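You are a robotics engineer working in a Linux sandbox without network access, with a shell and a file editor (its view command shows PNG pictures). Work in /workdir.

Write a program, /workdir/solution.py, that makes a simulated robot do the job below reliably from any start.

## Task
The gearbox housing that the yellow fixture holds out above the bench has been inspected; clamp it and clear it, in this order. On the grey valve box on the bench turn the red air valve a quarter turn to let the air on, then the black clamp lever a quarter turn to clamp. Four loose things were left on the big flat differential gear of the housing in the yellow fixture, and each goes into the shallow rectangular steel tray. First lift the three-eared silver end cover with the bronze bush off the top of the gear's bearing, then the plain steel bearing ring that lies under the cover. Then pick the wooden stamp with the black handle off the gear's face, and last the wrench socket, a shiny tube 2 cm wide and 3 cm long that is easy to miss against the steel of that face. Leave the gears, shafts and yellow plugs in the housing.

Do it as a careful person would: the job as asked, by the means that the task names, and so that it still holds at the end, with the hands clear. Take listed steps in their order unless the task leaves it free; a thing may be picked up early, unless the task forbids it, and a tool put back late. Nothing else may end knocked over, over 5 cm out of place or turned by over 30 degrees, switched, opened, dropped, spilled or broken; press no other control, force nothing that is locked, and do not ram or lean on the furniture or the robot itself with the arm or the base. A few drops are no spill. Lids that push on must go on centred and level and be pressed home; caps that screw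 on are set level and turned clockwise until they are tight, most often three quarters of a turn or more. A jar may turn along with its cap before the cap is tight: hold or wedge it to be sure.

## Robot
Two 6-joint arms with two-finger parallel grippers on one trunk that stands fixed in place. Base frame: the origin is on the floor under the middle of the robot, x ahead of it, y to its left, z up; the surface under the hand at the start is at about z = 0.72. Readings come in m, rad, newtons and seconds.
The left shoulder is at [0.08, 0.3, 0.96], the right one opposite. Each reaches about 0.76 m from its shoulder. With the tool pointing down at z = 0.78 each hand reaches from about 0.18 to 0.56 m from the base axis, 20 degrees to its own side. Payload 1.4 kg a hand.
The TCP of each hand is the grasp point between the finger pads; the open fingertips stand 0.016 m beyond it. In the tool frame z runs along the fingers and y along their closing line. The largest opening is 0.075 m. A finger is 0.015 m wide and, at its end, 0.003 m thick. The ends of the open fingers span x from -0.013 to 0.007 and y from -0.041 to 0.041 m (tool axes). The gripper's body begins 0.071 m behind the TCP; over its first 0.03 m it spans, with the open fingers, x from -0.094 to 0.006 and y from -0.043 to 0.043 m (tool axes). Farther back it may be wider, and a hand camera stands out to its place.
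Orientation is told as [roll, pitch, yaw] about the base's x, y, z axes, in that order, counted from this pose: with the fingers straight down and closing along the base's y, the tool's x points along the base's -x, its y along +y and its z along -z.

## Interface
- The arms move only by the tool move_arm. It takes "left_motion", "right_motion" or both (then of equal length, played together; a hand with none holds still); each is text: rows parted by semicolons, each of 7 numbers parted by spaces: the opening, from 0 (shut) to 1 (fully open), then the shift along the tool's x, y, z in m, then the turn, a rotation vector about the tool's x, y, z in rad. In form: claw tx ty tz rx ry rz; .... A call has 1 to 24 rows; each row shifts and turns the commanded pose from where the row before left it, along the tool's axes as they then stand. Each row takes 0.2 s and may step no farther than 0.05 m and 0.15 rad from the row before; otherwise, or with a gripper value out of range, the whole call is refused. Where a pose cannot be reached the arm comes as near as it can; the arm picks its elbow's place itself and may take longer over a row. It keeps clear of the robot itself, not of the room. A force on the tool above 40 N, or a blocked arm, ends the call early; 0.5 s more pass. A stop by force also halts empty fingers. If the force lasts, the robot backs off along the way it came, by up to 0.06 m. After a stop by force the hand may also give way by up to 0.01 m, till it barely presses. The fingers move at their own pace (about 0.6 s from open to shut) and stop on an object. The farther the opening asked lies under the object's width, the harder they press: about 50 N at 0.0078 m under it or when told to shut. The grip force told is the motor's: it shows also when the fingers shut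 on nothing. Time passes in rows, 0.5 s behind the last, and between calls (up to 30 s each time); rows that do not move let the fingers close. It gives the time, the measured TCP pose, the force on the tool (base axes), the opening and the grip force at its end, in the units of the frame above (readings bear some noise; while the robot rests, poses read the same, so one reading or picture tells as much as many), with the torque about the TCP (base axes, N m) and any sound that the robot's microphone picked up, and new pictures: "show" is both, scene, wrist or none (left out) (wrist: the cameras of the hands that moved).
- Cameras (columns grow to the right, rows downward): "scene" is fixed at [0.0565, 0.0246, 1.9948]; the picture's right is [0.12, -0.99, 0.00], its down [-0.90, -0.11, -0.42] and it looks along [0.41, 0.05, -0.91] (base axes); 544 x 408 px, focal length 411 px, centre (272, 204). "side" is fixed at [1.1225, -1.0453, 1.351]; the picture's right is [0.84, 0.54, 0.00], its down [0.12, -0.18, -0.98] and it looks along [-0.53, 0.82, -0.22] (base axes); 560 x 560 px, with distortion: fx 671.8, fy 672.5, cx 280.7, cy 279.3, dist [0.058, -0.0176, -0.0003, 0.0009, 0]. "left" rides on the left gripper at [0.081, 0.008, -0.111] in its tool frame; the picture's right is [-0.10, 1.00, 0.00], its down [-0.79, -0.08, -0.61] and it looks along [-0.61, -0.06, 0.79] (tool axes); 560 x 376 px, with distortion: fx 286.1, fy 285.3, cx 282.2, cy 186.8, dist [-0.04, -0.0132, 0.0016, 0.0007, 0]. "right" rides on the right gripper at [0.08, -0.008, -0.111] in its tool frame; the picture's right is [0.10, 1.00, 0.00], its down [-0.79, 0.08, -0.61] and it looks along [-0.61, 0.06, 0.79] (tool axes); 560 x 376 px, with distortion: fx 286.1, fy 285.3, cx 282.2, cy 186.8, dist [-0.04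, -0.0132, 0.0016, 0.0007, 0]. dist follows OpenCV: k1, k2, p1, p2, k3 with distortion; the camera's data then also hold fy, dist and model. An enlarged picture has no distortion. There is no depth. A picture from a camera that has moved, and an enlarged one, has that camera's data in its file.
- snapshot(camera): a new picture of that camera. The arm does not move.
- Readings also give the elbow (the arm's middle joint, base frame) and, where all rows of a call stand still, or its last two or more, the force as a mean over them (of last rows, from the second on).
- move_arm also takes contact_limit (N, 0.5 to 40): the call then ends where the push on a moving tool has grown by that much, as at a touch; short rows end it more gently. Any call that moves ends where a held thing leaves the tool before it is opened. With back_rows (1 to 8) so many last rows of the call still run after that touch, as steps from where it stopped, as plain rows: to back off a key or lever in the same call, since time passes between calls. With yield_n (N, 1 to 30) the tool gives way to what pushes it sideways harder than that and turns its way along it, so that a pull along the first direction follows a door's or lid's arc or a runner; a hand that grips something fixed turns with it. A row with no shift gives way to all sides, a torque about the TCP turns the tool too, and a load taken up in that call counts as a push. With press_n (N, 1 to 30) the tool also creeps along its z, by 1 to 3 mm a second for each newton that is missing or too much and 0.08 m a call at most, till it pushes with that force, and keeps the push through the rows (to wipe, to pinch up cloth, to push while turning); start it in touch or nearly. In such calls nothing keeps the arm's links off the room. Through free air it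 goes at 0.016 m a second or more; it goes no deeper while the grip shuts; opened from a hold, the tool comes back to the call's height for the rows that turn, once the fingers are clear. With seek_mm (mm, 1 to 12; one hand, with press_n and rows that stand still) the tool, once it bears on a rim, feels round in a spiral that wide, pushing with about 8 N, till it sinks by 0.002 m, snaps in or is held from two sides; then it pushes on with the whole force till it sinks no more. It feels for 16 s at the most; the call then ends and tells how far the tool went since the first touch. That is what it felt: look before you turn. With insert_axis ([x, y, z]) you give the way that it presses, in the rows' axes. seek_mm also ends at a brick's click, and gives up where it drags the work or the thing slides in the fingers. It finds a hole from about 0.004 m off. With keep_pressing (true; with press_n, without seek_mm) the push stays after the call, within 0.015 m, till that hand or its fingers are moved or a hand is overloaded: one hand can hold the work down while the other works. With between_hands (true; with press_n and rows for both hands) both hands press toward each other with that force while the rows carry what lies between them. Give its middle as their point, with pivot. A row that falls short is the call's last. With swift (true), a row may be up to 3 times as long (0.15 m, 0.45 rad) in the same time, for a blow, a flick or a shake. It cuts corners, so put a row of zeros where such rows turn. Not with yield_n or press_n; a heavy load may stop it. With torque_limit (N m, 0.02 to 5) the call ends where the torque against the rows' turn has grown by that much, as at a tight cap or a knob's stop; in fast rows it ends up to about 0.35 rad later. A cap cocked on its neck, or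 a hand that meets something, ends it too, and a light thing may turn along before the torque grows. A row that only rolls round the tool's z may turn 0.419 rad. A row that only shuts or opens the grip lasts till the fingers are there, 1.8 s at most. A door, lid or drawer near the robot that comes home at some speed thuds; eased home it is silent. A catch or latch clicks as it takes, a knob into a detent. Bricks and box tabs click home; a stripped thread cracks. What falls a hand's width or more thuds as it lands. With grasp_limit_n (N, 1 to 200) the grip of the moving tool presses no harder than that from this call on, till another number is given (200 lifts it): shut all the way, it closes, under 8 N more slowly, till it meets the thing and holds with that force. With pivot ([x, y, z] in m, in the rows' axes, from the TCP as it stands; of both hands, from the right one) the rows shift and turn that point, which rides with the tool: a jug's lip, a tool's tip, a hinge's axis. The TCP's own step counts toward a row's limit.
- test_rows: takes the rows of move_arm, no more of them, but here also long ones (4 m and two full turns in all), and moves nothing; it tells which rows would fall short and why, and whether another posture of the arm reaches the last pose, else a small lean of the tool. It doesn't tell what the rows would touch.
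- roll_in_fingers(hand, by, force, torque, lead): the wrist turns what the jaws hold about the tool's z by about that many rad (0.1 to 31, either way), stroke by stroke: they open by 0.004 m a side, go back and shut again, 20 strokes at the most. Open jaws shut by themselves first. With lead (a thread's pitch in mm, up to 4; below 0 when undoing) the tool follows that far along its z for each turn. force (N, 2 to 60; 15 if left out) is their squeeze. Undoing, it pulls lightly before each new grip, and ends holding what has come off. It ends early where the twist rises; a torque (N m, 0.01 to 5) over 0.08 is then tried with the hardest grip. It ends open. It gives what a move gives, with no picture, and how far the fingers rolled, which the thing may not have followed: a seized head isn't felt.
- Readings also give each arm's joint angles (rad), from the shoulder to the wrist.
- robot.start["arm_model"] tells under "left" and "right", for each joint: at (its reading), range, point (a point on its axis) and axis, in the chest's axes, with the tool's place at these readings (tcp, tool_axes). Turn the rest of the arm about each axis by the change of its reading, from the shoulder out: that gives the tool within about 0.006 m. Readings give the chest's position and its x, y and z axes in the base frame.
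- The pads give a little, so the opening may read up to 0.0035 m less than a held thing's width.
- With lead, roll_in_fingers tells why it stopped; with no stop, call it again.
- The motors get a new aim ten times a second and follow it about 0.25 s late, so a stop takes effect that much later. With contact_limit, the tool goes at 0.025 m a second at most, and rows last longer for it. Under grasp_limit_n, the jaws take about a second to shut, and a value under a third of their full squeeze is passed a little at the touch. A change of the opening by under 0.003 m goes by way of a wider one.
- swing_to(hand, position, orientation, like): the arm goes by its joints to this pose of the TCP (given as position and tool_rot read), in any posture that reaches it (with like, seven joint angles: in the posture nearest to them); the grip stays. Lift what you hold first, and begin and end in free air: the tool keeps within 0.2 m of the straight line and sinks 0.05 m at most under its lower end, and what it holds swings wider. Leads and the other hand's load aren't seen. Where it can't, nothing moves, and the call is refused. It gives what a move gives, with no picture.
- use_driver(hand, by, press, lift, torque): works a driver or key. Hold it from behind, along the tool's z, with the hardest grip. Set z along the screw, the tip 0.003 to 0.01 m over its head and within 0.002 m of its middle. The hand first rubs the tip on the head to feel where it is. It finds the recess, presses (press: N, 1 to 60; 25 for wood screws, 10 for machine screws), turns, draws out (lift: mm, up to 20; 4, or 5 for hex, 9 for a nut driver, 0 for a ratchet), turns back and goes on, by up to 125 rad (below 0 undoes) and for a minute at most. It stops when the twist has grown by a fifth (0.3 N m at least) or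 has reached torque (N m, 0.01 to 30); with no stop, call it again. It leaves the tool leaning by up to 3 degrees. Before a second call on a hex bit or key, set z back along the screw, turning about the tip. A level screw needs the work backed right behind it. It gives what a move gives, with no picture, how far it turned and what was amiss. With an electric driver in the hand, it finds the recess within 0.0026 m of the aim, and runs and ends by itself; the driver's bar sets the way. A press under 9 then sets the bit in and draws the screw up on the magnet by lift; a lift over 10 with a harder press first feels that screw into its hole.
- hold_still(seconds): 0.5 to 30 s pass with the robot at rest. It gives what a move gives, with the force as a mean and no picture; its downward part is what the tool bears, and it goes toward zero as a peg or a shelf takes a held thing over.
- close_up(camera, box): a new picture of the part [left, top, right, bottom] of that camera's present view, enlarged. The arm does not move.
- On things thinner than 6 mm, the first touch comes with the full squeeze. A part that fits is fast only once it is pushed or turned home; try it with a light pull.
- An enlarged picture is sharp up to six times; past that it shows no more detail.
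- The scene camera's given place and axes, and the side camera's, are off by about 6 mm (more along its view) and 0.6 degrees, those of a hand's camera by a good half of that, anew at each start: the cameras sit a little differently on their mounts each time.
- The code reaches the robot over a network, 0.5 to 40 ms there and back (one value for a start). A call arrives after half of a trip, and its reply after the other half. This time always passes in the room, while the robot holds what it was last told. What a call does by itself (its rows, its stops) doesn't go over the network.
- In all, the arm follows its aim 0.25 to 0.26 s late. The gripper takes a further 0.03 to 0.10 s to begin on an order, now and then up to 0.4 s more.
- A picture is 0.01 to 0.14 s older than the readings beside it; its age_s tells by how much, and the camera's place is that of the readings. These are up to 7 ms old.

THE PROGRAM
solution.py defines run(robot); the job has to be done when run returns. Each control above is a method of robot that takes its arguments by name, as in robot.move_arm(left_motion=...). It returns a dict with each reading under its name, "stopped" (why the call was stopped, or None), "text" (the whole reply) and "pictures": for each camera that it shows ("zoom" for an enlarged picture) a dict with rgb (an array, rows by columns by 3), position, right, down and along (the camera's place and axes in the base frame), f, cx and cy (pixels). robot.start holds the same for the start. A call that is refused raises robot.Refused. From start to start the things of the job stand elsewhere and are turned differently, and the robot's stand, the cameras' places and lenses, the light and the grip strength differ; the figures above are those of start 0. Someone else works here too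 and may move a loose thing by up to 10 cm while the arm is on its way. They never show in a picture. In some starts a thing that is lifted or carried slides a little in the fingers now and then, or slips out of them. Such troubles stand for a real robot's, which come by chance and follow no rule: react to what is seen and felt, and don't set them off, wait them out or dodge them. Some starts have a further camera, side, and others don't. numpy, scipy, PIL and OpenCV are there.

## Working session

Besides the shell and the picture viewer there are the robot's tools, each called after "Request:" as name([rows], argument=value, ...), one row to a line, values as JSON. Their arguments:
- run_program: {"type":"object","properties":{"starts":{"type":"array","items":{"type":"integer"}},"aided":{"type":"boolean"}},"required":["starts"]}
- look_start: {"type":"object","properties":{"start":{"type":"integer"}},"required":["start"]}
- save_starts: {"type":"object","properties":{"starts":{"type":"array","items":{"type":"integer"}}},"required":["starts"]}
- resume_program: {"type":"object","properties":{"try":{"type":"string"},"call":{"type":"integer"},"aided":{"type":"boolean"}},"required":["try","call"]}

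Start 0 reads:
time_s: 0.0
left_position: [0.3066, 0.2982, 0.8852]
left_tool_rot: [-0.005, -0.005, -0.011]
left_contact_force: [0.0, -0.8, -0.6]
left_torque: [0.01, 0.03, 0.01]
left_grip_width: 0.0754
left_finger_force: 0.1
left_joint angles: [0.005, 0.136, 0.0, 2.063, 0.935, 1.566, -0.005]
left_elbow: [0.1167, 0.3025, 1.2182]
right_position: [0.3987, -0.2999, 0.8846]
right_tool_rot: [-0.005, -0.007, 0.009]
right_contact_force: [-0.6, -0.7, 0.1]
right_torque: [0.01, 0.01, 0.01]
right_grip_width: 0.0748
right_finger_force: 0.1
right_joint angles: [0.003, 0.468, 0.0, 1.627, 1.04, 1.576, -0.005]
right_elbow: [0.1971, -0.3005, 1.1957]
chest position: [-0.0001, 0.0002, 0.96]
chest axes: [[1.0, 0.0, 0.0], [0.0, 1.0, 0.0], [0.0, 0.0, 1.0]]
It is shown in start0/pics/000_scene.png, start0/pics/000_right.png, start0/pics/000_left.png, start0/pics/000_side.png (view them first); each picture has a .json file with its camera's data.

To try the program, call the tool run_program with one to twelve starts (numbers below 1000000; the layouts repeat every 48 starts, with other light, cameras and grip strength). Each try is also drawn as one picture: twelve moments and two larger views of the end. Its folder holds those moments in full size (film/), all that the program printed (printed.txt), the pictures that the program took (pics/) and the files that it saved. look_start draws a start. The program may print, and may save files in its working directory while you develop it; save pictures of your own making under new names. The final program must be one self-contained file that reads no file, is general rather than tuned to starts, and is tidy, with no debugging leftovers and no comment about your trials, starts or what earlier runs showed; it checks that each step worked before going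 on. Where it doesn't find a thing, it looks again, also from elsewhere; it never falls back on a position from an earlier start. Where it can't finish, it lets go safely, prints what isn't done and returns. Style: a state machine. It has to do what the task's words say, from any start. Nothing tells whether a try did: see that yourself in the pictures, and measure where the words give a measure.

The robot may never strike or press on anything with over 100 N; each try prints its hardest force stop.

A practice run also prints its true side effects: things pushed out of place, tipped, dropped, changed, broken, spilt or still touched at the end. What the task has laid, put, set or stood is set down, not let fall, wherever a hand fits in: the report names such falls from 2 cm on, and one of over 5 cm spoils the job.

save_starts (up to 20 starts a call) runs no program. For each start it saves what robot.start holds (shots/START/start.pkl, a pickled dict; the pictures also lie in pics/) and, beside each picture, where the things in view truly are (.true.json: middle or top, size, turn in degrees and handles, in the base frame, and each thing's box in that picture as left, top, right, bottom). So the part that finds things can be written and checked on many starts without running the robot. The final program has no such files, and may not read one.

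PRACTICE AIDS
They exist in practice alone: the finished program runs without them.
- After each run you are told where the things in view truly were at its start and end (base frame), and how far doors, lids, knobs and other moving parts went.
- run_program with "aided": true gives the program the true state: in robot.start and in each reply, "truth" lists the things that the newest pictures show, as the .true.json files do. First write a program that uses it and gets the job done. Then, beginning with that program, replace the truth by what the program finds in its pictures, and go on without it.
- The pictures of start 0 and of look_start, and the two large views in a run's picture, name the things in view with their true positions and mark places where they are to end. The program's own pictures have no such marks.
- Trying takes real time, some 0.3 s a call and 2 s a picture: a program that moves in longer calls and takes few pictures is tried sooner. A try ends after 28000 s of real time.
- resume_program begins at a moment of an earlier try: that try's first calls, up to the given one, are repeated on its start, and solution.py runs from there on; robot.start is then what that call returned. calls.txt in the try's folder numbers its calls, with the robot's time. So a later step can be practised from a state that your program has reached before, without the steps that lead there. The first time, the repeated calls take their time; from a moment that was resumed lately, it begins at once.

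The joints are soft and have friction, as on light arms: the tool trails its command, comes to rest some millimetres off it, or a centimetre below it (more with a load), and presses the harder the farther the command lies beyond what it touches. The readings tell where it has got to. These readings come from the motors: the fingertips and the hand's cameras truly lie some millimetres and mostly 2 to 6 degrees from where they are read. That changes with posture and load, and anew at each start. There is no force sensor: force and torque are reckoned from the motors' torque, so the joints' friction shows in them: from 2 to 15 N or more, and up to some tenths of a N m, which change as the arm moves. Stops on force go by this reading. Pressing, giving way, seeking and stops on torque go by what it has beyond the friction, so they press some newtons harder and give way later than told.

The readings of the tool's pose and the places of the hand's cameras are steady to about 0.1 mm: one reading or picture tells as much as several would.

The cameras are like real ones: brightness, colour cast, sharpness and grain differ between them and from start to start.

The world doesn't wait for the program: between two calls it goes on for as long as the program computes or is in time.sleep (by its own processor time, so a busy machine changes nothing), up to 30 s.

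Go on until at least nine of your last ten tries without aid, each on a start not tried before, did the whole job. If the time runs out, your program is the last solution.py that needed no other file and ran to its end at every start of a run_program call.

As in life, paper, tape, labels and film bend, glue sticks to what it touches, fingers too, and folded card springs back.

```bash
cd /workdir; ls -laR . | head -50; cat start0/pics/*.json; nproc; free -g; python3 -c "import cv2, scipy, numpy; print(cv2.__version__, scipy.__version__, numpy.__version__)"; python3 --version
```

```text
.:
total 16
drwxr-xr-x  4 agent agent 4096 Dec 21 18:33 .
drwxr-xr-x 22 root  root  4096 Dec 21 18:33 ..
drwxr-xr-x  2 agent agent 4096 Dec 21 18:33 pics
drwxr-xr-x  3 agent agent 4096 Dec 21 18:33 start0

./pics:
total 8
drwxr-xr-x 2 agent agent 4096 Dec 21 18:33 .
drwxr-xr-x 4 agent agent 4096 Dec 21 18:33 ..

./start0:
total 12
drwxr-xr-x 3 agent agent 4096 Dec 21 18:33 .
drwxr-xr-x 4 agent agent 4096 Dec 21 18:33 ..
drwxr-xr-x 2 agent agent 4096 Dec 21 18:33 pics

./start0/pics:
total 1304
drwxr-xr-x 2 agent agent   4096 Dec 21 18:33 .
drwxr-xr-x 3 agent agent   4096 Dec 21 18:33 ..
-rw-r--r-- 1 agent agent    276 Jan  1  1970 000_left.json
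-rw-r--r-- 1 agent agent 253184 Jan  1  1970 000_left.png
-rw-r--r-- 1 agent agent    275 Jan  1  1970 000_right.json
-rw-r--r-- 1 agent agent 246501 Jan  1  1970 000_right.png
-rw-r--r-- 1 agent agent    198 Jan  1  1970 000_scene.json
-rw-r--r-- 1 agent agent 353056 Jan  1  1970 000_scene.png
-rw-r--r-- 1 agent agent    275 Jan  1  1970 000_side.json
-rw-r--r-- 1 agent agent 447342 Jan  1  1970 000_side.png
{"position": [0.226, 0.3074, 0.9959], "right": [0.1071, 0.9942, -0.0042], "down": [0.7826, -0.0816, 0.6172], "along": [0.6132, -0.0694, -0.7868], "f": 286.1, "cx": 282.2, "cy": 186.8, "fy": 285.3, "dist": [-0.04, -0.0132, 0.0016, 0.0007, 0], "model": "radial", "age_s": 0.025}{"position": [0.3173, -0.3078, 0.9957], "right": [-0.1064, 0.9944, -0.0058], "down": [0.782, 0.0873, 0.6171], "along": [0.614, 0.0611, -0.7869], "f": 286.1, "cx": 282.2, "cy": 186.8, "fy": 285.3, "dist": [-0.04, -0.0132, 0.0016, 0.0007, 0], "model": "radial", "age_s": 0.027}{"position": [0.0565, 0.0246, 1.9948], "right": [0.1186, -0.9929, 0.0], "down": [-0.9026, -0.1078, -0.4167], "along": [0.4137, 0.0494, -0.9091], "f": 411.1, "cx": 272.0, "cy": 204.0, "age_s": 0.042}{"position": [1.1225, -1.0453, 1.351], "right": [0.8393, 0.5436, 0.0], "down": [0.1177, -0.1817, -0.9763], "along": [-0.5307, 0.8194, -0.2165], "f": 671.8, "cx": 280.7, "cy": 279.3, "fy": 672.5, "dist": [0.058, -0.0176, -0.0003, 0.0009, 0], "model": "radial", "age_s": 0.066}2
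               total        used        free      shared  buff/cache   available
Mem:               3           0           3           0           0           3
Swap:              0           0           0
4.12.0 1.16.1 2.3.5
Python 3.13.15
```

View /workdir/start0/pics/000_scene.png

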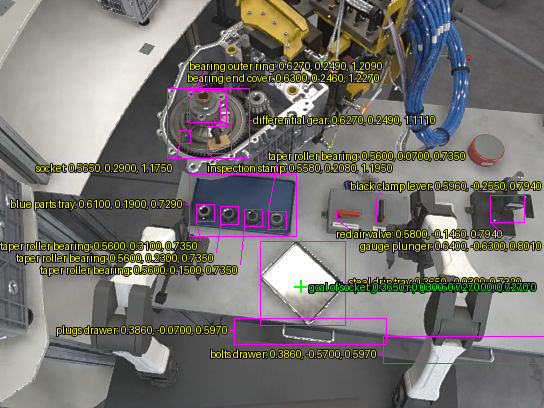

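View /workdir/start0/pics/000_right.png

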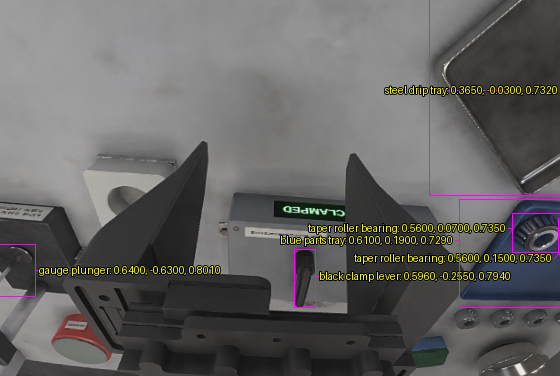

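View /workdir/start0/pics/000_left.png

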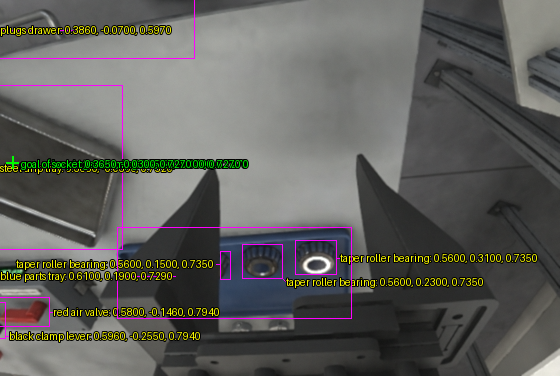

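View /workdir/start0/pics/000_side.png

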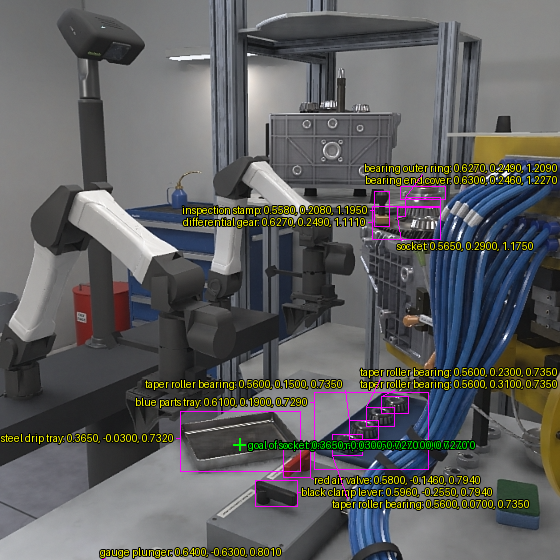

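Request:
save_starts(starts=[0,1,2,3,4,5,6,7,8,9,10,11,12,13,14,15,16,17,18,19])

```text
shots/0: start.pkl, pics/000_scene.true.json, pics/000_right.true.json, pics/000_left.true.json, pics/000_side.true.json
shots/1: start.pkl, pics/000_scene.true.json, pics/000_right.true.json, pics/000_left.true.json, pics/000_side.true.json
shots/2: start.pkl, pics/000_scene.true.json, pics/000_right.true.json, pics/000_left.true.json, pics/000_side.true.json
shots/3: start.pkl, pics/000_scene.true.json, pics/000_right.true.json, pics/000_left.true.json, pics/000_side.true.json
shots/4: start.pkl, pics/000_scene.true.json, pics/000_right.true.json, pics/000_left.true.json, pics/000_side.true.json
shots/5: start.pkl, pics/000_scene.true.json, pics/000_right.true.json, pics/000_left.true.json, pics/000_side.true.json
shots/6: start.pkl, pics/000_scene.true.json, pics/000_right.true.json, pics/000_left.true.json, pics/000_side.true.json
shots/7: start.pkl, pics/000_scene.true.json, pics/000_right.true.json, pics/000_left.true.json, pics/000_side.true.json
shots/8: start.pkl, pics/000_scene.true.json, pics/000_right.true.json, pics/000_left.true.json, pics/000_side.true.json
shots/9: start.pkl, pics/000_scene.true.json, pics/000_right.true.json, pics/000_left.true.json, pics/000_side.true.json
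shots/10: start.pkl, pics/000_scene.true.json, pics/000_right.true.json, pics/000_left.true.json, pics/000_side.true.json
shots/11: start.pkl, pics/000_scene.true.json, pics/000_right.true.json, pics/000_left.true.json, pics/000_side.true.json
shots/12: start.pkl, pics/000_scene.true.json, pics/000_right.true.json, pics/000_left.true.json, pics/000_side.true.json
shots/13: start.pkl, pics/000_scene.true.json, pics/000_right.true.json, pics/000_left.true.json, pics/000_side.true.json
shots/14: start.pkl, pics/000_scene.true.json, pics/000_right.true.json, pics/000_left.true.json, pics/000_side.true.json
shots/15: start.pkl, pics/000_scene.true.json, pics/000_right.true.json, pics/000_left.true.json, pics/000_side.true.json
shots/16: start.pkl, pics/000_scene.true.json, pics/000_right.true.json, pics/000_left.true.json, pics/000_side.true.json
shots/17: start.pkl, pics/000_scene.true.json, pics/000_right.true.json, pics/000_left.true.json, pics/000_side.true.json
shots/18: start.pkl, pics/000_scene.true.json, pics/000_right.true.json, pics/000_left.true.json, pics/000_side.true.json
shots/19: start.pkl, pics/000_scene.true.json, pics/000_right.true.json, pics/000_left.true.json, pics/000_side.true.json
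```

Request:
look_start(start=1)

```text
time_s: 0.0
left_position: [0.3068, 0.2982, 0.8849]
left_tool_rot: [-0.005, -0.005, -0.007]
left_contact_force: [-0.8, -1.0, 0.9]
left_torque: [-0.02, 0.02, -0.02]
left_grip_width: 0.0748
left_finger_force: 0.0
left_joint angles: [0.003, 0.138, 0.0, 2.065, 0.934, 1.566, -0.003]
left_elbow: [0.1158, 0.2989, 1.2243]
right_position: [0.3976, -0.3007, 0.8843]
right_tool_rot: [-0.012, -0.003, 0.01]
right_contact_force: [-0.9, -0.3, -0.5]
right_torque: [0.0, -0.03, -0.04]
right_grip_width: 0.0751
right_finger_force: 0.1
right_joint angles: [0.005, 0.468, 0.0, 1.628, 1.042, 1.583, -0.005]
right_elbow: [0.1977, -0.3024, 1.1941]
chest position: [-0.0001, -0.0001, 0.9599]
chest axes: [[1.0, 0.0, 0.0], [0.0, 1.0, 0.0], [0.0, 0.0, 1.0]]
pictures: runs/002_start1/pics/000_scene.png, runs/002_start1/pics/000_right.png, runs/002_start1/pics/000_left.png, runs/002_start1/pics/000_side.png
```

```bash
cd /workdir; ls -R shots/0; cat shots/0/pics/000_scene.true.json; echo; python3 -c "
import pickle,pprint
d=pickle.load(open('shots/0/start.pkl','rb'))
for k,v in d.items():
    if k=='pictures':
        for c,p in v.items(): print(c,{a:(b if a!='rgb' else b.shape) for a,b in p.items()})
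    else: print(k,':',v)
"
```

```text
shots/0:
pics
start.pkl

shots/0/pics:
000_left.json
000_left.png
000_left.true.json
000_right.json
000_right.png
000_right.true.json
000_scene.json
000_scene.png
000_scene.true.json
000_side.json
000_side.png
000_side.true.json
{"time_s": 0.0, "things": [{"name": "red air valve", "centre": [0.58, -0.146, 0.794], "handles": [[0.58, -0.166, 0.799]], "moves": "turns", "axis": [0.0, 0.0, 1.0], "pivot": [0.58, -0.13, 0.775], "now": 0.0, "shut_open": [0.0, 90.0], "box": [336, 209, 361, 219]}, {"name": "black clamp lever", "centre": [0.596, -0.255, 0.794], "handles": [[0.616, -0.255, 0.799]], "moves": "turns", "axis": [0.0, 0.0, 1.0], "pivot": [0.58, -0.255, 0.775], "now": 90.0, "shut_open": [0.0, 90.0], "box": [376, 199, 385, 223]}, {"name": "bearing end cover", "centre": [0.63, 0.246, 1.227], "size": [0.084, 0.084, 0.02], "yaw": -90.0, "tilt": 0, "foot_top_z": [1.217, 1.237], "box": [187, 90, 226, 122]}, {"name": "steel drip tray", "centre": [0.365, -0.03, 0.732], "size": [0.17, 0.21, 0.025], "yaw": -38.0, "tilt": 0, "foot_top_z": [0.72, 0.745], "box": [260, 241, 345, 325]}, {"name": "bearing outer ring", "centre": [0.627, 0.249, 1.209], "size": [0.069, 0.066, 0.016], "yaw": -90.0, "tilt": 0, "foot_top_z": [1.201, 1.217], "box": [189, 99, 220, 122]}, {"name": "inspection stamp", "centre": [0.558, 0.208, 1.195], "size": [0.05, 0.026, 0.068], "yaw": -59.0, "tilt": 0, "foot_top_z": [1.161, 1.229], "box": [207, 126, 231, 153]}, {"name": "socket", "centre": [0.565, 0.29, 1.175], "size": [0.024, 0.021, 0.028], "yaw": -90.0, "tilt": 0, "foot_top_z": [1.161, 1.189], "box": [179, 130, 190, 143]}, {"name": "taper roller bearing", "centre": [0.56, 0.31, 0.735], "size": [0.055, 0.055, 0.022], "yaw": -90.0, "tilt": 0, "foot_top_z": [0.724, 0.746],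 "box": [196, 204, 214, 221]}, {"name": "taper roller bearing", "centre": [0.56, 0.23, 0.735], "size": [0.055, 0.055, 0.022], "yaw": -60.0, "tilt": 0, "foot_top_z": [0.724, 0.746], "box": [220, 206, 238, 224]}, {"name": "taper roller bearing", "centre": [0.56, 0.15, 0.735], "size": [0.055, 0.055, 0.022], "yaw": -30.0, "tilt": 0, "foot_top_z": [0.724, 0.746], "box": [244, 209, 262, 226]}, {"name": "blue parts tray", "centre": [0.61, 0.19, 0.729], "size": [0.34, 0.2, 0.018], "yaw": -90.0, "tilt": 0, "foot_top_z": [0.72, 0.738], "box": [189, 174, 296, 236]}, {"name": "plugs drawer", "centre": [0.386, -0.07, 0.597], "handles": [[0.212, -0.07, 0.605]], "moves": "slides", "axis": [-1.0, 0.0, 0.0], "now": 0.0, "shut_open": [0.0, 0.36], "box": [234, 318, 386, 344]}, {"name": "taper roller bearing", "centre": [0.56, 0.07, 0.735], "size": [0.055, 0.055, 0.022], "yaw": 0.0, "tilt": 0, "foot_top_z": [0.724, 0.746], "box": [268, 211, 286, 229]}, {"name": "bolts drawer", "centre": [0.386, -0.57, 0.597], "handles": [[0.212, -0.57, 0.605]], "moves": "slides", "axis": [-1.0, 0.0, 0.0], "now": 0.0, "shut_open": [0.0, 0.36], "box": [383, 336, 544, 363]}, {"name": "differential gear", "centre": [0.627, 0.249, 1.111], "size": [0.189, 0.189, 0.18], "yaw": -39.0, "tilt": 0, "foot_top_z": [1.021, 1.201], "box": [167, 88, 249, 158]}, {"name": "gauge plunger", "centre": [0.64, -0.63, 0.801], "moves": "slides", "axis": [0.0, 0.0, 1.0], "now": -0.0, "shut_open": [0.0, 0.037], "box": [490, 195, 524, 222]}]}
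stopped : None
text : time_s: 0.0
left_position: [0.3066, 0.2982, 0.8852]
left_tool_rot: [-0.005, -0.005, -0.011]
left_contact_force: [0.0, -0.8, -0.6]
left_torque: [0.01, 0.03, 0.01]
left_grip_width: 0.0754
left_finger_force: 0.1
left_joint angles: [0.005, 0.136, 0.0, 2.063, 0.935, 1.566, -0.005]
left_elbow: [0.1167, 0.3025, 1.2182]
right_position: [0.3987, -0.2999, 0.8846]
right_tool_rot: [-0.005, -0.007, 0.009]
right_contact_force: [-0.6, -0.7, 0.1]
right_torque: [0.01, 0.01, 0.01]
right_grip_width: 0.0748
right_finger_force: 0.1
right_joint angles: [0.003, 0.468, 0.0, 1.627, 1.04, 1.576, -0.005]
right_elbow: [0.1971, -0.3005, 1.1957]
chest position: [-0.0001, 0.0002, 0.96]
chest axes: [[1.0, 0.0, 0.0], [0.0, 1.0, 0.0], [0.0, 0.0, 1.0]]
time_s : 0.0
left_position : [0.3066, 0.2982, 0.8852]
left_tool_rot : [-0.005, -0.005, -0.011]
left_contact_force : [0.0, -0.8, -0.6]
left_torque : [0.01, 0.03, 0.01]
left_grip_width : 0.0754
left_finger_force : 0.1
left_joint angles : [0.005, 0.136, 0.0, 2.063, 0.935, 1.566, -0.005]
left_elbow : [0.1167, 0.3025, 1.2182]
right_position : [0.3987, -0.2999, 0.8846]
right_tool_rot : [-0.005, -0.007, 0.009]
right_contact_force : [-0.6, -0.7, 0.1]
right_torque : [0.01, 0.01, 0.01]
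right_grip_width : 0.0748
right_finger_force : 0.1
right_joint angles : [0.003, 0.468, 0.0, 1.627, 1.04, 1.576, -0.005]
right_elbow : [0.1971, -0.3005, 1.1957]
chest position : [-0.0001, 0.0002, 0.96]
chest axes : [[1.0, 0.0, 0.0], [0.0, 1.0, 0.0], [0.0, 0.0, 1.0]]
scene {'position': array([0.0565, 0.0246, 1.9948]), 'right': array([ 0.1186, -0.9929,  0.    ]), 'down': array([-0.9026, -0.1078, -0.4167]), 'along': array([ 0.4137,  0.0494, -0.9091]), 'f': 411.1, 'cx': 272.0, 'cy': 204.0, 'age_s': 0.042, 'rgb': (408, 544, 3)}
right {'position': array([ 0.3173, -0.3078,  0.9957]), 'right': array([-0.1064,  0.9944, -0.0058]), 'down': array([0.782 , 0.0873, 0.6171]), 'along': array([ 0.614 ,  0.0611, -0.7869]), 'f': 286.1, 'cx': 282.2, 'cy': 186.8, 'fy': 285.3, 'dist': array([-0.04  , -0.0132,  0.0016,  0.0007,  0.    ]), 'model': 'radial', 'age_s': 0.027, 'rgb': (376, 560, 3)}
left {'position': array([0.226 , 0.3074, 0.9959]), 'right': array([ 0.1071,  0.9942, -0.0042]), 'down': array([ 0.7826, -0.0816,  0.6172]), 'along': array([ 0.6132, -0.0694, -0.7868]), 'f': 286.1, 'cx': 282.2, 'cy': 186.8, 'fy': 285.3, 'dist': array([-0.04  , -0.0132,  0.0016,  0.0007,  0.    ]), 'model': 'radial', 'age_s': 0.025, 'rgb': (376, 560, 3)}
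side {'position': array([ 1.1225, -1.0453,  1.351 ]), 'right': array([0.8393, 0.5436, 0.    ]), 'down': array([ 0.1177, -0.1817, -0.9763]), 'along': array([-0.5307,  0.8194, -0.2165]), 'f': 671.8, 'cx': 280.7, 'cy': 279.3, 'fy': 672.5, 'dist': array([ 0.058 , -0.0176, -0.0003,  0.0009,  0.    ]), 'model': 'radial', 'age_s': 0.066, 'rgb': (560, 560, 3)}
arm_model : {'left': {'at': [0.00524, 0.13648, 0.0, 2.06333, 0.93567, 1.56591, -0.00471], 'range': [[-2.58309, 3.01942], [-1.53589, 2.05949], [0.0, 0.0], [0.03491, 3.05433], [-1.53589, 1.53589], [0.03491, 3.10669], [-2.05949, 2.05949]], 'point': [[0.06, 0.3, -0.0409], [0.08, 0.2999, 0.0], [0.08, 0.2999, 0.0], [0.1159, 0.2997, 0.2615], [0.3493, 0.2984, 0.1659], [0.3893, 0.2983, 0.0921], [0.35, 0.2983, 0.0566]], 'axis': [[0.0, 0.0, -1.0], [0.0053, 1.0, 0.0], [0.0, 0.0, 0.0], [0.0053, 1.0, 0.0], [0.0053, 1.0, 0.0], [1.0, -0.0053, 0.0061], [-0.006, 0.005, 1.0]], 'slides': [False, False, False, False, False, False, False], 'tcp': [0.3068, 0.2981, -0.0747], 'tool_axes': [[-0.9999, 0.01, -0.0061], [0.01, 0.9999, -0.0049], [0.006, -0.005, -1.0]]}, 'right': {'at': [0.00332, 0.46722, 0.0, 1.62734, 1.04022, 1.57603, -0.00524], 'range': [[-2.58309, 3.01942], [-1.53589, 2.05949], [0.0, 0.0], [0.03491, 3.05433], [-1.53589, 1.53589], [0.03491, 3.10669], [-2.05949, 2.05949]], 'point': [[0.06, -0.3, -0.0409], [0.08, -0.2999, 0.0], [0.08, -0.2999, 0.0], [0.1989, -0.2995, 0.2357], [0.4411, -0.2987, 0.1651], [0.4811, -0.2986, 0.0914], [0.4418, -0.2989, 0.0558]], 'axis': [[0.0, 0.0, 1.0], [-0.0033, 1.0, 0.0], [0.0, 0.0, 0.0], [-0.0033, 1.0, 0.0], [-0.0033, 1.0, 0.0], [-1.0, -0.0033, -0.0067], [0.0067, -0.0053, -1.0]], 'slides': [False, False, False, False, False, False, False], 'tcp': [0.3987, -0.3, -0.0755], 'tool_axes': [[-0.9999, -0.0086, -0.0066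], [-0.0085, 1.0, -0.0053], [0.0067, -0.0053, -1.0]]}}
```

Request:
save_starts(starts=[20,21,22,23,24,25,26,27,28,29,30,31,32,33,34,35,36,37,38,39])

```text
shots/20: start.pkl, pics/000_scene.true.json, pics/000_right.true.json, pics/000_left.true.json, pics/000_side.true.json
shots/21: start.pkl, pics/000_scene.true.json, pics/000_right.true.json, pics/000_left.true.json, pics/000_side.true.json
shots/22: start.pkl, pics/000_scene.true.json, pics/000_right.true.json, pics/000_left.true.json, pics/000_side.true.json
shots/23: start.pkl, pics/000_scene.true.json, pics/000_right.true.json, pics/000_left.true.json, pics/000_side.true.json
shots/24: start.pkl, pics/000_scene.true.json, pics/000_right.true.json, pics/000_left.true.json, pics/000_side.true.json
shots/25: start.pkl, pics/000_scene.true.json, pics/000_right.true.json, pics/000_left.true.json, pics/000_side.true.json
shots/26: start.pkl, pics/000_scene.true.json, pics/000_right.true.json, pics/000_left.true.json, pics/000_side.true.json
shots/27: start.pkl, pics/000_scene.true.json, pics/000_right.true.json, pics/000_left.true.json, pics/000_side.true.json
shots/28: start.pkl, pics/000_scene.true.json, pics/000_right.true.json, pics/000_left.true.json, pics/000_side.true.json
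shots/29: start.pkl, pics/000_scene.true.json, pics/000_right.true.json, pics/000_left.true.json, pics/000_side.true.json
shots/30: start.pkl, pics/000_scene.true.json, pics/000_right.true.json, pics/000_left.true.json, pics/000_side.true.json
shots/31: start.pkl, pics/000_scene.true.json, pics/000_right.true.json, pics/000_left.true.json, pics/000_side.true.json
shots/32: start.pkl, pics/000_scene.true.json, pics/000_right.true.json, pics/000_left.true.json, pics/000_side.true.json
shots/33: start.pkl, pics/000_scene.true.json, pics/000_right.true.json, pics/000_left.true.json, pics/000_side.true.json
shots/34: start.pkl, pics/000_scene.true.json, pics/000_right.true.json, pics/000_left.true.json, pics/000_side.true.json
shots/35: start.pkl, pics/000_scene.true.json, pics/000_right.true.json, pics/000_left.true.json, pics/000_side.true.json
shots/36: start.pkl, pics/000_scene.true.json, pics/000_right.true.json, pics/000_left.true.json, pics/000_side.true.json
shots/37: start.pkl, pics/000_scene.true.json, pics/000_right.true.json, pics/000_left.true.json, pics/000_side.true.json
shots/38: start.pkl, pics/000_scene.true.json, pics/000_right.true.json, pics/000_left.true.json, pics/000_side.true.json
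shots/39: start.pkl, pics/000_scene.true.json, pics/000_right.true.json, pics/000_left.true.json, pics/000_side.true.json
```

```bash
cd /workdir; cat > /tmp/tr.py <<'E'
import json,glob,pickle
for s in range(40):
    T={}
    for f in glob.glob(f'shots/{s}/pics/*.true.json'):
        for t in json.load(open(f))['things']: T[t['name']]=t
    d=pickle.load(open(f'shots/{s}/start.pkl','rb'))
    def g(n):
        t=T.get(n)
        if not t: return n+' NONE'
        return '%s y%s'%(t['centre'],t.get('yaw'))
    v=T['red air valve'];c=T['black clamp lever']
    print(s,list(d['pictures']),d['left_position'],d['right_position'],d['pictures']['scene']['position'],d['pictures']['scene']['f'])
    print('   valve',v['pivot'],v['handles'],v['now'],'clamp',c['pivot'],c['handles'],c['now'],'tray',g('steel drip tray'))
    print('   gear',g('differential gear'),'cover',g('bearing end cover'),'ring',g('bearing outer ring'),'stamp',g('inspection stamp'),'sock',g('socket'))
E
python3 /tmp/tr.py
```

```text
0 ['scene', 'right', 'left', 'side'] [0.3066, 0.2982, 0.8852] [0.3987, -0.2999, 0.8846] [0.0565 0.0246 1.9948] 411.1
   valve [0.58, -0.13, 0.775] [[0.58, -0.166, 0.799]] 0.0 clamp [0.58, -0.255, 0.775] [[0.616, -0.255, 0.799]] 90.0 tray [0.365, -0.03, 0.732] y-38.0
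   gear [0.627, 0.249, 1.111] y-39.0 cover [0.63, 0.246, 1.227] y-90.0 ring [0.627, 0.249, 1.209] y-90.0 stamp [0.558, 0.208, 1.195] y-59.0 sock [0.565, 0.29, 1.175] y-90.0
1 ['scene', 'right', 'left', 'side'] [0.3068, 0.2982, 0.8849] [0.3976, -0.3007, 0.8843] [ 0.703  -0.0842  2.0012] 398.8
   valve [0.58, -0.13, 0.775] [[0.58, -0.166, 0.799]] 0.0 clamp [0.58, -0.255, 0.775] [[0.616, -0.255, 0.799]] 90.0 tray [0.365, -0.104, 0.732] y-22.0
   gear [0.627, 0.249, 1.111] y-39.0 cover [0.63, 0.246, 1.227] y-90.0 ring [0.627, 0.249, 1.209] y-90.0 stamp [0.558, 0.208, 1.195] y-59.0 sock [0.565, 0.29, 1.175] y-90.0
2 ['scene', 'right', 'left', 'side'] [0.3982, 0.2978, 0.8851] [0.3963, -0.2991, 0.8842] [0.4301 0.0785 2.0618] 501.8
   valve [0.63, -0.13, 0.775] [[0.63, -0.166, 0.799]] 0.0 clamp [0.63, -0.255, 0.775] [[0.666, -0.255, 0.799]] 90.0 tray [0.371, -0.115, 0.732] y87.0
   gear [0.677, 0.249, 1.111] y-39.0 cover [0.68, 0.246, 1.227] y-90.0 ring [0.677, 0.249, 1.209] y-90.0 stamp [0.608, 0.208, 1.195] y-59.0 sock [0.615, 0.29, 1.175] y-90.0
3 ['scene', 'right', 'left', 'side'] [0.3072, 0.298, 0.8846] [0.3971, -0.2975, 0.884] [ 0.1581 -0.0065  2.0447] 383.5
   valve [0.58, -0.13, 0.775] [[0.58, -0.166, 0.799]] 0.0 clamp [0.58, -0.255, 0.775] [[0.616, -0.255, 0.799]] 90.0 tray [0.353, -0.22, 0.732] y-61.0
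   gear [0.627, 0.249, 1.111] y-39.0 cover [0.63, 0.246, 1.227] y-90.0 ring [0.627, 0.249, 1.209] y-90.0 stamp [0.558, 0.208, 1.195] y-59.0 sock [0.565, 0.29, 1.175] y-90.0
4 ['scene', 'right', 'left', 'side'] [0.3961, 0.3012, 0.8954] [0.3958, -0.2987, 0.8841] [ 0.4182 -0.047   2.0664] 366.5
   valve [0.63, -0.08, 0.775] [[0.63, -0.116, 0.799]] 0.0 clamp [0.63, -0.205, 0.775] [[0.666, -0.205, 0.799]] 90.0 tray [0.426, -0.122, 0.732] y-46.0
   gear [0.677, 0.299, 1.111] y-39.0 cover [0.68, 0.296, 1.227] y-90.0 ring [0.677, 0.299, 1.209] y-90.0 stamp [0.608, 0.258, 1.195] y-59.0 sock [0.615, 0.34, 1.175] y-90.0
5 ['scene', 'right', 'left', 'side'] [0.3052, 0.2986, 0.8865] [0.3936, -0.2993, 0.8845] [ 0.1857 -0.0484  2.0318] 372.1
   valve [0.58, -0.13, 0.775] [[0.58, -0.166, 0.799]] 0.0 clamp [0.58, -0.255, 0.775] [[0.616, -0.255, 0.799]] 90.0 tray [0.379, -0.176, 0.732] y-131.0
   gear [0.627, 0.249, 1.111] y-39.0 cover [0.63, 0.246, 1.227] y-90.0 ring [0.627, 0.249, 1.209] y-90.0 stamp [0.558, 0.208, 1.195] y-59.0 sock [0.565, 0.29, 1.175] y-90.0
6 ['scene', 'right', 'left', 'side'] [0.3079, 0.2978, 0.8853] [0.3972, -0.3005, 0.8842] [0.5009 0.0101 2.0465] 393.4
   valve [0.58, -0.13, 0.775] [[0.58, -0.166, 0.799]] 0.0 clamp [0.58, -0.255, 0.775] [[0.616, -0.255, 0.799]] 90.0 tray [0.414, -0.189, 0.732] y174.0
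   gear [0.627, 0.249, 1.111] y-39.0 cover [0.63, 0.246, 1.227] y-90.0 ring [0.627, 0.249, 1.209] y-90.0 stamp [0.558, 0.208, 1.195] y-59.0 sock [0.565, 0.29, 1.175] y-90.0
7 ['scene', 'right', 'left', 'side'] [0.3067, 0.2983, 0.8846] [0.3969, -0.2978, 0.8842] [0.4081 0.3729 2.0362] 560.5
   valve [0.58, -0.03, 0.775] [[0.58, -0.066, 0.799]] 0.0 clamp [0.58, -0.155, 0.775] [[0.616, -0.155, 0.799]] 90.0 tray [0.338, -0.014, 0.732] y-109.0
   gear differential gear NONE cover [0.63, 0.346, 1.227] y-90.0 ring [0.627, 0.349, 1.209] y-90.0 stamp [0.558, 0.308, 1.195] y-59.0 sock [0.565, 0.39, 1.175] y-90.0
8 ['scene', 'right', 'left', 'side'] [0.3052, 0.2985, 0.882] [0.397, -0.299, 0.8843] [0.1741 0.0463 2.0443] 426.6
   valve [0.53, -0.13, 0.775] [[0.53, -0.166, 0.799]] 0.0 clamp [0.53, -0.255, 0.775] [[0.566, -0.255, 0.799]] 90.0 tray [0.307, -0.179, 0.732] y-163.0
   gear [0.577, 0.249, 1.111] y-39.0 cover [0.58, 0.246, 1.227] y-90.0 ring [0.577, 0.249, 1.209] y-90.0 stamp [0.508, 0.208, 1.195] y-59.0 sock [0.515, 0.29, 1.175] y-90.0
9 ['scene', 'right', 'left', 'side'] [0.3066, 0.2988, 0.885] [0.397, -0.3001, 0.8841] [0.2349 0.0675 2.0584] 422.2
   valve [0.58, -0.08, 0.775] [[0.58, -0.116, 0.799]] 0.0 clamp [0.58, -0.205, 0.775] [[0.616, -0.205, 0.799]] 90.0 tray [0.362, -0.097, 0.732] y-71.0
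   gear [0.627, 0.299, 1.111] y-39.0 cover [0.63, 0.296, 1.227] y-90.0 ring [0.627, 0.299, 1.209] y-90.0 stamp [0.558, 0.258, 1.195] y-59.0 sock [0.565, 0.34, 1.175] y-90.0
10 ['scene', 'right', 'left', 'side'] [0.3067, 0.2981, 0.8846] [0.3964, -0.298, 0.8839] [ 0.1924 -0.0525  2.0397] 371.6
   valve [0.58, -0.13, 0.775] [[0.58, -0.166, 0.799]] 0.0 clamp [0.58, -0.255, 0.775] [[0.616, -0.255, 0.799]] 90.0 tray [0.394, -0.217, 0.732] y16.0
   gear [0.627, 0.249, 1.111] y-39.0 cover [0.63, 0.246, 1.227] y-90.0 ring [0.627, 0.249, 1.209] y-90.0 stamp [0.558, 0.208, 1.195] y-59.0 sock [0.565, 0.29, 1.175] y-90.0
11 ['scene', 'right', 'left', 'side'] [0.3062, 0.2983, 0.885] [0.397, -0.2978, 0.8844] [0.5116 0.065  2.0635] 461.4
   valve [0.58, -0.08, 0.775] [[0.58, -0.116, 0.799]] 0.0 clamp [0.58, -0.205, 0.775] [[0.616, -0.205, 0.799]] 90.0 tray [0.361, -0.131, 0.732] y41.0
   gear [0.627, 0.299, 1.111] y-39.0 cover [0.63, 0.296, 1.227] y-90.0 ring [0.627, 0.299, 1.209] y-90.0 stamp [0.558, 0.258, 1.195] y-59.0 sock [0.565, 0.34, 1.175] y-90.0
12 ['scene', 'right', 'left', 'side'] [0.3064, 0.2981, 0.8851] [0.3983, -0.2966, 0.8845] [0.2963 0.2514 2.0075] 560.5
   valve [0.58, -0.13, 0.775] [[0.58, -0.166, 0.799]] 0.0 clamp [0.58, -0.255, 0.775] [[0.616, -0.255, 0.799]] 90.0 tray [0.411, -0.115, 0.732] y-9.0
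   gear [0.627, 0.249, 1.111] y-39.0 cover [0.63, 0.246, 1.227] y-90.0 ring [0.627, 0.249, 1.209] y-90.0 stamp [0.558, 0.208, 1.195] y-59.0 sock [0.565, 0.29, 1.175] y-90.0
13 ['scene', 'right', 'left', 'side'] [0.3083, 0.2994, 0.8849] [0.397, -0.2989, 0.8833] [0.1266 0.021  2.0382] 410.8
   valve [0.58, -0.08, 0.775] [[0.58, -0.116, 0.799]] 0.0 clamp [0.58, -0.205, 0.775] [[0.616, -0.205, 0.799]] 90.0 tray [0.349, 0.079, 0.732] y150.0
   gear [0.627, 0.299, 1.111] y-39.0 cover [0.63, 0.296, 1.227] y-90.0 ring [0.627, 0.299, 1.209] y-90.0 stamp [0.558, 0.258, 1.195] y-59.0 sock [0.565, 0.34, 1.175] y-90.0
14 ['scene', 'right', 'left', 'side'] [0.3973, 0.2974, 0.8851] [0.3975, -0.2976, 0.8842] [0.5204 0.3402 1.9952] 560.5
   valve [0.63, -0.13, 0.775] [[0.63, -0.166, 0.799]] 0.0 clamp [0.63, -0.255, 0.775] [[0.666, -0.255, 0.799]] 90.0 tray [0.384, -0.053, 0.732] y-93.0
   gear [0.677, 0.249, 1.111] y-39.0 cover [0.68, 0.246, 1.227] y-90.0 ring [0.677, 0.249, 1.209] y-90.0 stamp [0.608, 0.208, 1.195] y-59.0 sock [0.615, 0.29, 1.175] y-90.0
15 ['scene', 'right', 'left', 'side'] [0.3985, 0.2977, 0.885] [0.3964, -0.2978, 0.8842] [0.1495 0.085  2.0371] 422.6
   valve [0.63, -0.08, 0.775] [[0.63, -0.116, 0.799]] 0.0 clamp [0.63, -0.205, 0.775] [[0.666, -0.205, 0.799]] 90.0 tray [0.373, 0.033, 0.732] y17.0
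   gear [0.677, 0.299, 1.111] y-39.0 cover [0.68, 0.296, 1.227] y-90.0 ring [0.677, 0.299, 1.209] y-90.0 stamp [0.608, 0.258, 1.195] y-59.0 sock [0.615, 0.34, 1.175] y-90.0
16 ['scene', 'right', 'left', 'side'] [0.3986, 0.2983, 0.8854] [0.3981, -0.2993, 0.8842] [ 0.2072 -0.1054  2.0354] 369.0
   valve [0.63, -0.08, 0.775] [[0.63, -0.116, 0.799]] 0.0 clamp [0.63, -0.205, 0.775] [[0.666, -0.205, 0.799]] 90.0 tray [0.405, -0.039, 0.732] y-9.0
   gear [0.677, 0.299, 1.111] y-39.0 cover [0.68, 0.296, 1.227] y-90.0 ring [0.677, 0.299, 1.209] y-90.0 stamp [0.608, 0.258, 1.195] y-59.0 sock [0.615, 0.34, 1.175] y-90.0
17 ['scene', 'right', 'left', 'side'] [0.3036, 0.2981, 0.8912] [0.3983, -0.2996, 0.8844] [0.3088 0.0409 2.0595] 425.9
   valve [0.58, -0.13, 0.775] [[0.58, -0.166, 0.799]] 0.0 clamp [0.58, -0.255, 0.775] [[0.616, -0.255, 0.799]] 90.0 tray [0.334, -0.069, 0.732] y166.0
   gear [0.627, 0.249, 1.111] y-39.0 cover [0.63, 0.246, 1.227] y-90.0 ring [0.627, 0.249, 1.209] y-90.0 stamp [0.558, 0.208, 1.195] y-59.0 sock [0.565, 0.29, 1.175] y-90.0
18 ['scene', 'right', 'left', 'side'] [0.306, 0.2981, 0.8844] [0.397, -0.299, 0.8838] [ 0.1927 -0.1471  2.029 ] 340.4
   valve [0.58, -0.13, 0.775] [[0.58, -0.166, 0.799]] 0.0 clamp [0.58, -0.255, 0.775] [[0.616, -0.255, 0.799]] 90.0 tray [0.345, -0.179, 0.732] y107.0
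   gear [0.627, 0.249, 1.111] y-39.0 cover [0.63, 0.246, 1.227] y-90.0 ring [0.627, 0.249, 1.209] y-90.0 stamp [0.558, 0.208, 1.195] y-59.0 sock [0.565, 0.29, 1.175] y-90.0
19 ['scene', 'right', 'left', 'side'] [0.3068, 0.3001, 1.0344] [0.1865, -0.6242, 0.8864] [ 0.5649 -0.2694  2.0467] 535.3
   valve [0.354, -0.537, 0.775] [[0.328, -0.563, 0.799]] 0.0 clamp [0.265, -0.626, 0.775] [[0.291, -0.651, 0.799]] 90.0 tray [0.247, -0.301, 0.732] y-41.0
   gear differential gear NONE cover [0.655, -0.307, 1.227] y-135.0 ring [0.654, -0.303, 1.209] y-135.0 stamp [0.577, -0.282, 1.195] y-104.0 sock [0.64, -0.23, 1.175] y-135.0
20 ['scene', 'right', 'left', 'side'] [0.3973, 0.2977, 0.8853] [0.3981, -0.2976, 0.8845] [0.1507 0.1491 2.0259] 463.8
   valve [0.63, -0.08, 0.775] [[0.63, -0.116, 0.799]] 0.0 clamp [0.63, -0.205, 0.775] [[0.666, -0.205, 0.799]] 90.0 tray [0.389, -0.117, 0.732] y1.0
   gear [0.677, 0.299, 1.111] y-39.0 cover [0.68, 0.296, 1.227] y-90.0 ring [0.677, 0.299, 1.209] y-90.0 stamp [0.608, 0.258, 1.195] y-59.0 sock [0.615, 0.34, 1.175] y-90.0
21 ['scene', 'right', 'left', 'side'] [0.3979, 0.3018, 0.8849] [0.3993, -0.2993, 0.884] [0.3886 0.3254 2.0009] 560.5
   valve [0.63, -0.13, 0.775] [[0.63, -0.166, 0.799]] 0.0 clamp [0.63, -0.255, 0.775] [[0.666, -0.255, 0.799]] 90.0 tray [0.403, 0.033, 0.732] y-142.0
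   gear [0.677, 0.249, 1.111] y-39.0 cover [0.68, 0.246, 1.227] y-90.0 ring [0.677, 0.249, 1.209] y-90.0 stamp [0.608, 0.208, 1.195] y-59.0 sock [0.615, 0.29, 1.175] y-90.0
22 ['scene', 'right', 'left', 'side'] [0.3986, 0.2973, 0.8859] [0.398, -0.2995, 0.8844] [ 0.0756 -0.0313  1.9808] 380.8
   valve [0.63, -0.13, 0.775] [[0.63, -0.166, 0.799]] 0.0 clamp [0.63, -0.255, 0.775] [[0.666, -0.255, 0.799]] 90.0 tray [0.427, -0.175, 0.732] y147.0
   gear [0.677, 0.249, 1.111] y-39.0 cover [0.68, 0.246, 1.227] y-90.0 ring [0.677, 0.249, 1.209] y-90.0 stamp [0.608, 0.208, 1.195] y-59.0 sock [0.615, 0.29, 1.175] y-90.0
23 ['scene', 'right', 'left', 'side'] [0.3066, 0.2984, 0.8844] [0.3958, -0.2996, 0.884] [ 0.4992 -0.2907  2.0049] 367.9
   valve [0.58, -0.13, 0.775] [[0.58, -0.166, 0.799]] 0.0 clamp [0.58, -0.255, 0.775] [[0.616, -0.255, 0.799]] 90.0 tray [0.365, 0.022, 0.732] y-149.0
   gear [0.627, 0.249, 1.111] y-39.0 cover [0.63, 0.246, 1.227] y-90.0 ring [0.627, 0.249, 1.209] y-90.0 stamp [0.558, 0.208, 1.195] y-59.0 sock [0.565, 0.29, 1.175] y-90.0
24 ['scene', 'right', 'left', 'side'] [0.3067, 0.2977, 0.8849] [0.3973, -0.2993, 0.8844] [0.2421 0.0697 2.0471] 452.3
   valve [0.58, -0.13, 0.775] [[0.58, -0.166, 0.799]] 0.0 clamp [0.58, -0.255, 0.775] [[0.616, -0.255, 0.799]] 90.0 tray [0.347, 0.03, 0.732] y64.0
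   gear [0.627, 0.249, 1.111] y-39.0 cover [0.63, 0.246, 1.227] y-90.0 ring [0.627, 0.249, 1.209] y-90.0 stamp [0.558, 0.208, 1.195] y-59.0 sock [0.565, 0.29, 1.175] y-90.0
25 ['scene', 'right', 'left', 'side'] [0.3987, 0.2991, 0.8853] [0.3971, -0.2973, 0.8841] [0.206  0.1079 2.0184] 476.0
   valve [0.63, -0.13, 0.775] [[0.63, -0.166, 0.799]] 0.0 clamp [0.63, -0.255, 0.775] [[0.666, -0.255, 0.799]] 90.0 tray [0.421, -0.005, 0.732] y-30.0
   gear [0.677, 0.249, 1.111] y-39.0 cover [0.68, 0.246, 1.227] y-90.0 ring [0.677, 0.249, 1.209] y-90.0 stamp [0.608, 0.208, 1.195] y-59.0 sock [0.615, 0.29, 1.175] y-90.0
26 ['scene', 'right', 'left', 'side'] [0.3059, 0.2981, 0.8845] [0.3975, -0.2993, 0.8842] [0.2885 0.3398 1.9914] 560.5
   valve [0.58, -0.13, 0.775] [[0.58, -0.166, 0.799]] 0.0 clamp [0.58, -0.255, 0.775] [[0.616, -0.255, 0.799]] 90.0 tray [0.352, -0.095, 0.732] y-121.0
   gear [0.627, 0.249, 1.111] y-39.0 cover [0.63, 0.246, 1.227] y-90.0 ring [0.627, 0.249, 1.209] y-90.0 stamp [0.558, 0.208, 1.195] y-59.0 sock [0.565, 0.29, 1.175] y-90.0
27 ['scene', 'right', 'left', 'side'] [0.308, 0.2986, 0.8856] [0.3973, -0.2969, 0.8844] [0.2913 0.0989 2.0567] 496.6
   valve [0.58, -0.13, 0.775] [[0.58, -0.166, 0.799]] 0.0 clamp [0.58, -0.255, 0.775] [[0.616, -0.255, 0.799]] 90.0 tray [0.344, -0.192, 0.732] y55.0
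   gear [0.627, 0.249, 1.111] y-39.0 cover [0.63, 0.246, 1.227] y-90.0 ring [0.627, 0.249, 1.209] y-90.0 stamp [0.558, 0.208, 1.195] y-59.0 sock [0.565, 0.29, 1.175] y-90.0
28 ['scene', 'right', 'left', 'side'] [0.3059, 0.2977, 0.8843] [0.3943, -0.2982, 0.8843] [0.1422 0.245  1.9946] 560.5
   valve [0.53, -0.13, 0.775] [[0.53, -0.166, 0.799]] 0.0 clamp [0.53, -0.255, 0.775] [[0.566, -0.255, 0.799]] 90.0 tray [0.343, -0.111, 0.732] y-4.0
   gear [0.577, 0.249, 1.111] y-39.0 cover [0.58, 0.246, 1.227] y-90.0 ring [0.577, 0.249, 1.209] y-90.0 stamp [0.508, 0.208, 1.195] y-59.0 sock [0.515, 0.29, 1.175] y-90.0
29 ['scene', 'right', 'left', 'side'] [0.3073, 0.2977, 0.8845] [0.3963, -0.2991, 0.8842] [ 0.5305 -0.1017  2.039 ] 367.1
   valve [0.58, -0.13, 0.775] [[0.58, -0.166, 0.799]] 0.0 clamp [0.58, -0.255, 0.775] [[0.616, -0.255, 0.799]] 90.0 tray [0.388, -0.047, 0.732] y8.0
   gear [0.627, 0.249, 1.111] y-39.0 cover [0.63, 0.246, 1.227] y-90.0 ring [0.627, 0.249, 1.209] y-90.0 stamp [0.558, 0.208, 1.195] y-59.0 sock [0.565, 0.29, 1.175] y-90.0
30 ['scene', 'right', 'left', 'side'] [0.3062, 0.2982, 0.8853] [0.3985, -0.2983, 0.8844] [0.1633 0.0459 2.0312] 415.3
   valve [0.58, -0.08, 0.775] [[0.58, -0.116, 0.799]] 0.0 clamp [0.58, -0.205, 0.775] [[0.616, -0.205, 0.799]] 90.0 tray [0.405, -0.151, 0.732] y164.0
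   gear [0.627, 0.299, 1.111] y-39.0 cover [0.63, 0.296, 1.227] y-90.0 ring [0.627, 0.299, 1.209] y-90.0 stamp [0.558, 0.258, 1.195] y-59.0 sock [0.565, 0.34, 1.175] y-90.0
31 ['scene', 'right', 'left', 'side'] [0.3974, 0.298, 0.8851] [0.3976, -0.2984, 0.8843] [ 0.3237 -0.2049  2.0308] 376.6
   valve [0.63, -0.13, 0.775] [[0.63, -0.166, 0.799]] 0.0 clamp [0.63, -0.255, 0.775] [[0.666, -0.255, 0.799]] 90.0 tray [0.396, -0.098, 0.732] y-133.0
   gear [0.677, 0.249, 1.111] y-39.0 cover [0.68, 0.246, 1.227] y-90.0 ring [0.677, 0.249, 1.209] y-90.0 stamp [0.608, 0.208, 1.195] y-59.0 sock [0.615, 0.29, 1.175] y-90.0
32 ['scene', 'right', 'left', 'side'] [0.3059, 0.3002, 0.8848] [0.3979, -0.298, 0.8843] [0.576  0.0167 2.0491] 457.7
   valve [0.58, -0.13, 0.775] [[0.58, -0.166, 0.799]] 0.0 clamp [0.58, -0.255, 0.775] [[0.616, -0.255, 0.799]] 90.0 tray [0.34, -0.202, 0.732] y163.0
   gear [0.627, 0.249, 1.111] y-39.0 cover [0.63, 0.246, 1.227] y-90.0 ring [0.627, 0.249, 1.209] y-90.0 stamp [0.558, 0.208, 1.195] y-59.0 sock [0.565, 0.29, 1.175] y-90.0
33 ['scene', 'right', 'left', 'side'] [0.4005, 0.2975, 0.891] [0.3969, -0.2985, 0.8842] [ 0.5455 -0.0332  2.0544] 362.1
   valve [0.63, -0.13, 0.775] [[0.63, -0.166, 0.799]] 0.0 clamp [0.63, -0.255, 0.775] [[0.666, -0.255, 0.799]] 90.0 tray [0.382, -0.171, 0.732] y-75.0
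   gear [0.677, 0.249, 1.111] y-39.0 cover [0.68, 0.246, 1.227] y-90.0 ring [0.677, 0.249, 1.209] y-90.0 stamp [0.608, 0.208, 1.195] y-59.0 sock [0.615, 0.29, 1.175] y-90.0
34 ['scene', 'right', 'left', 'side'] [0.3072, 0.299, 0.8853] [0.3984, -0.2989, 0.8843] [0.6415 0.1266 2.0332] 560.5
   valve [0.58, -0.08, 0.775] [[0.58, -0.116, 0.799]] 0.0 clamp [0.58, -0.205, 0.775] [[0.616, -0.205, 0.799]] 90.0 tray [0.376, -0.155, 0.732] y-155.0
   gear [0.627, 0.299, 1.111] y-39.0 cover [0.63, 0.296, 1.227] y-90.0 ring [0.627, 0.299, 1.209] y-90.0 stamp [0.558, 0.258, 1.195] y-59.0 sock [0.565, 0.34, 1.175] y-90.0
35 ['scene', 'right', 'left', 'side'] [0.3022, 0.2986, 0.8932] [0.3979, -0.3, 0.8844] [0.4415 0.3285 2.0398] 531.1
   valve [0.58, -0.03, 0.775] [[0.58, -0.066, 0.799]] 0.0 clamp [0.58, -0.155, 0.775] [[0.616, -0.155, 0.799]] 90.0 tray [0.406, -0.059, 0.732] y4.0
   gear differential gear NONE cover [0.63, 0.346, 1.227] y-90.0 ring [0.627, 0.349, 1.209] y-90.0 stamp [0.558, 0.308, 1.195] y-59.0 sock [0.565, 0.39, 1.175] y-90.0
36 ['scene', 'right', 'left', 'side'] [0.3054, 0.3024, 0.8845] [0.397, -0.2977, 0.8842] [0.2374 0.0426 2.0541] 417.9
   valve [0.53, -0.13, 0.775] [[0.53, -0.166, 0.799]] 0.0 clamp [0.53, -0.255, 0.775] [[0.566, -0.255, 0.799]] 90.0 tray [0.293, -0.127, 0.732] y11.0
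   gear [0.577, 0.249, 1.111] y-39.0 cover [0.58, 0.246, 1.227] y-90.0 ring [0.577, 0.249, 1.209] y-90.0 stamp [0.508, 0.208, 1.195] y-59.0 sock [0.515, 0.29, 1.175] y-90.0
37 ['scene', 'right', 'left', 'side'] [0.3057, 0.2978, 0.8875] [0.3979, -0.3, 0.8843] [0.4127 0.1009 2.0509] 458.0
   valve [0.53, -0.13, 0.775] [[0.53, -0.166, 0.799]] 0.0 clamp [0.53, -0.255, 0.775] [[0.566, -0.255, 0.799]] 90.0 tray [0.305, -0.003, 0.732] y-72.0
   gear [0.577, 0.249, 1.111] y-39.0 cover [0.58, 0.246, 1.227] y-90.0 ring [0.577, 0.249, 1.209] y-90.0 stamp [0.508, 0.208, 1.195] y-59.0 sock [0.515, 0.29, 1.175] y-90.0
38 ['scene', 'right', 'left', 'side'] [0.3073, 0.2982, 0.8851] [0.3972, -0.2998, 0.8844] [0.1282 0.1981 1.9983] 559.4
   valve [0.58, -0.13, 0.775] [[0.58, -0.166, 0.799]] 0.0 clamp [0.58, -0.255, 0.775] [[0.616, -0.255, 0.799]] 90.0 tray [0.363, -0.103, 0.732] y25.0
   gear [0.627, 0.249, 1.111] y-39.0 cover [0.63, 0.246, 1.227] y-90.0 ring [0.627, 0.249, 1.209] y-90.0 stamp [0.558, 0.208, 1.195] y-59.0 sock [0.565, 0.29, 1.175] y-90.0
39 ['scene', 'right', 'left', 'side'] [0.3064, 0.2983, 0.8852] [0.3983, -0.2979, 0.8845] [0.2528 0.266  2.0036] 540.8
   valve [0.53, -0.13, 0.775] [[0.53, -0.166, 0.799]] 0.0 clamp [0.53, -0.255, 0.775] [[0.566, -0.255, 0.799]] 90.0 tray [0.364, -0.158, 0.732] y-87.0
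   gear [0.577, 0.249, 1.111] y-39.0 cover [0.58, 0.246, 1.227] y-90.0 ring [0.577, 0.249, 1.209] y-90.0 stamp [0.508, 0.208, 1.195] y-59.0 sock [0.515, 0.29, 1.175] y-90.0
```

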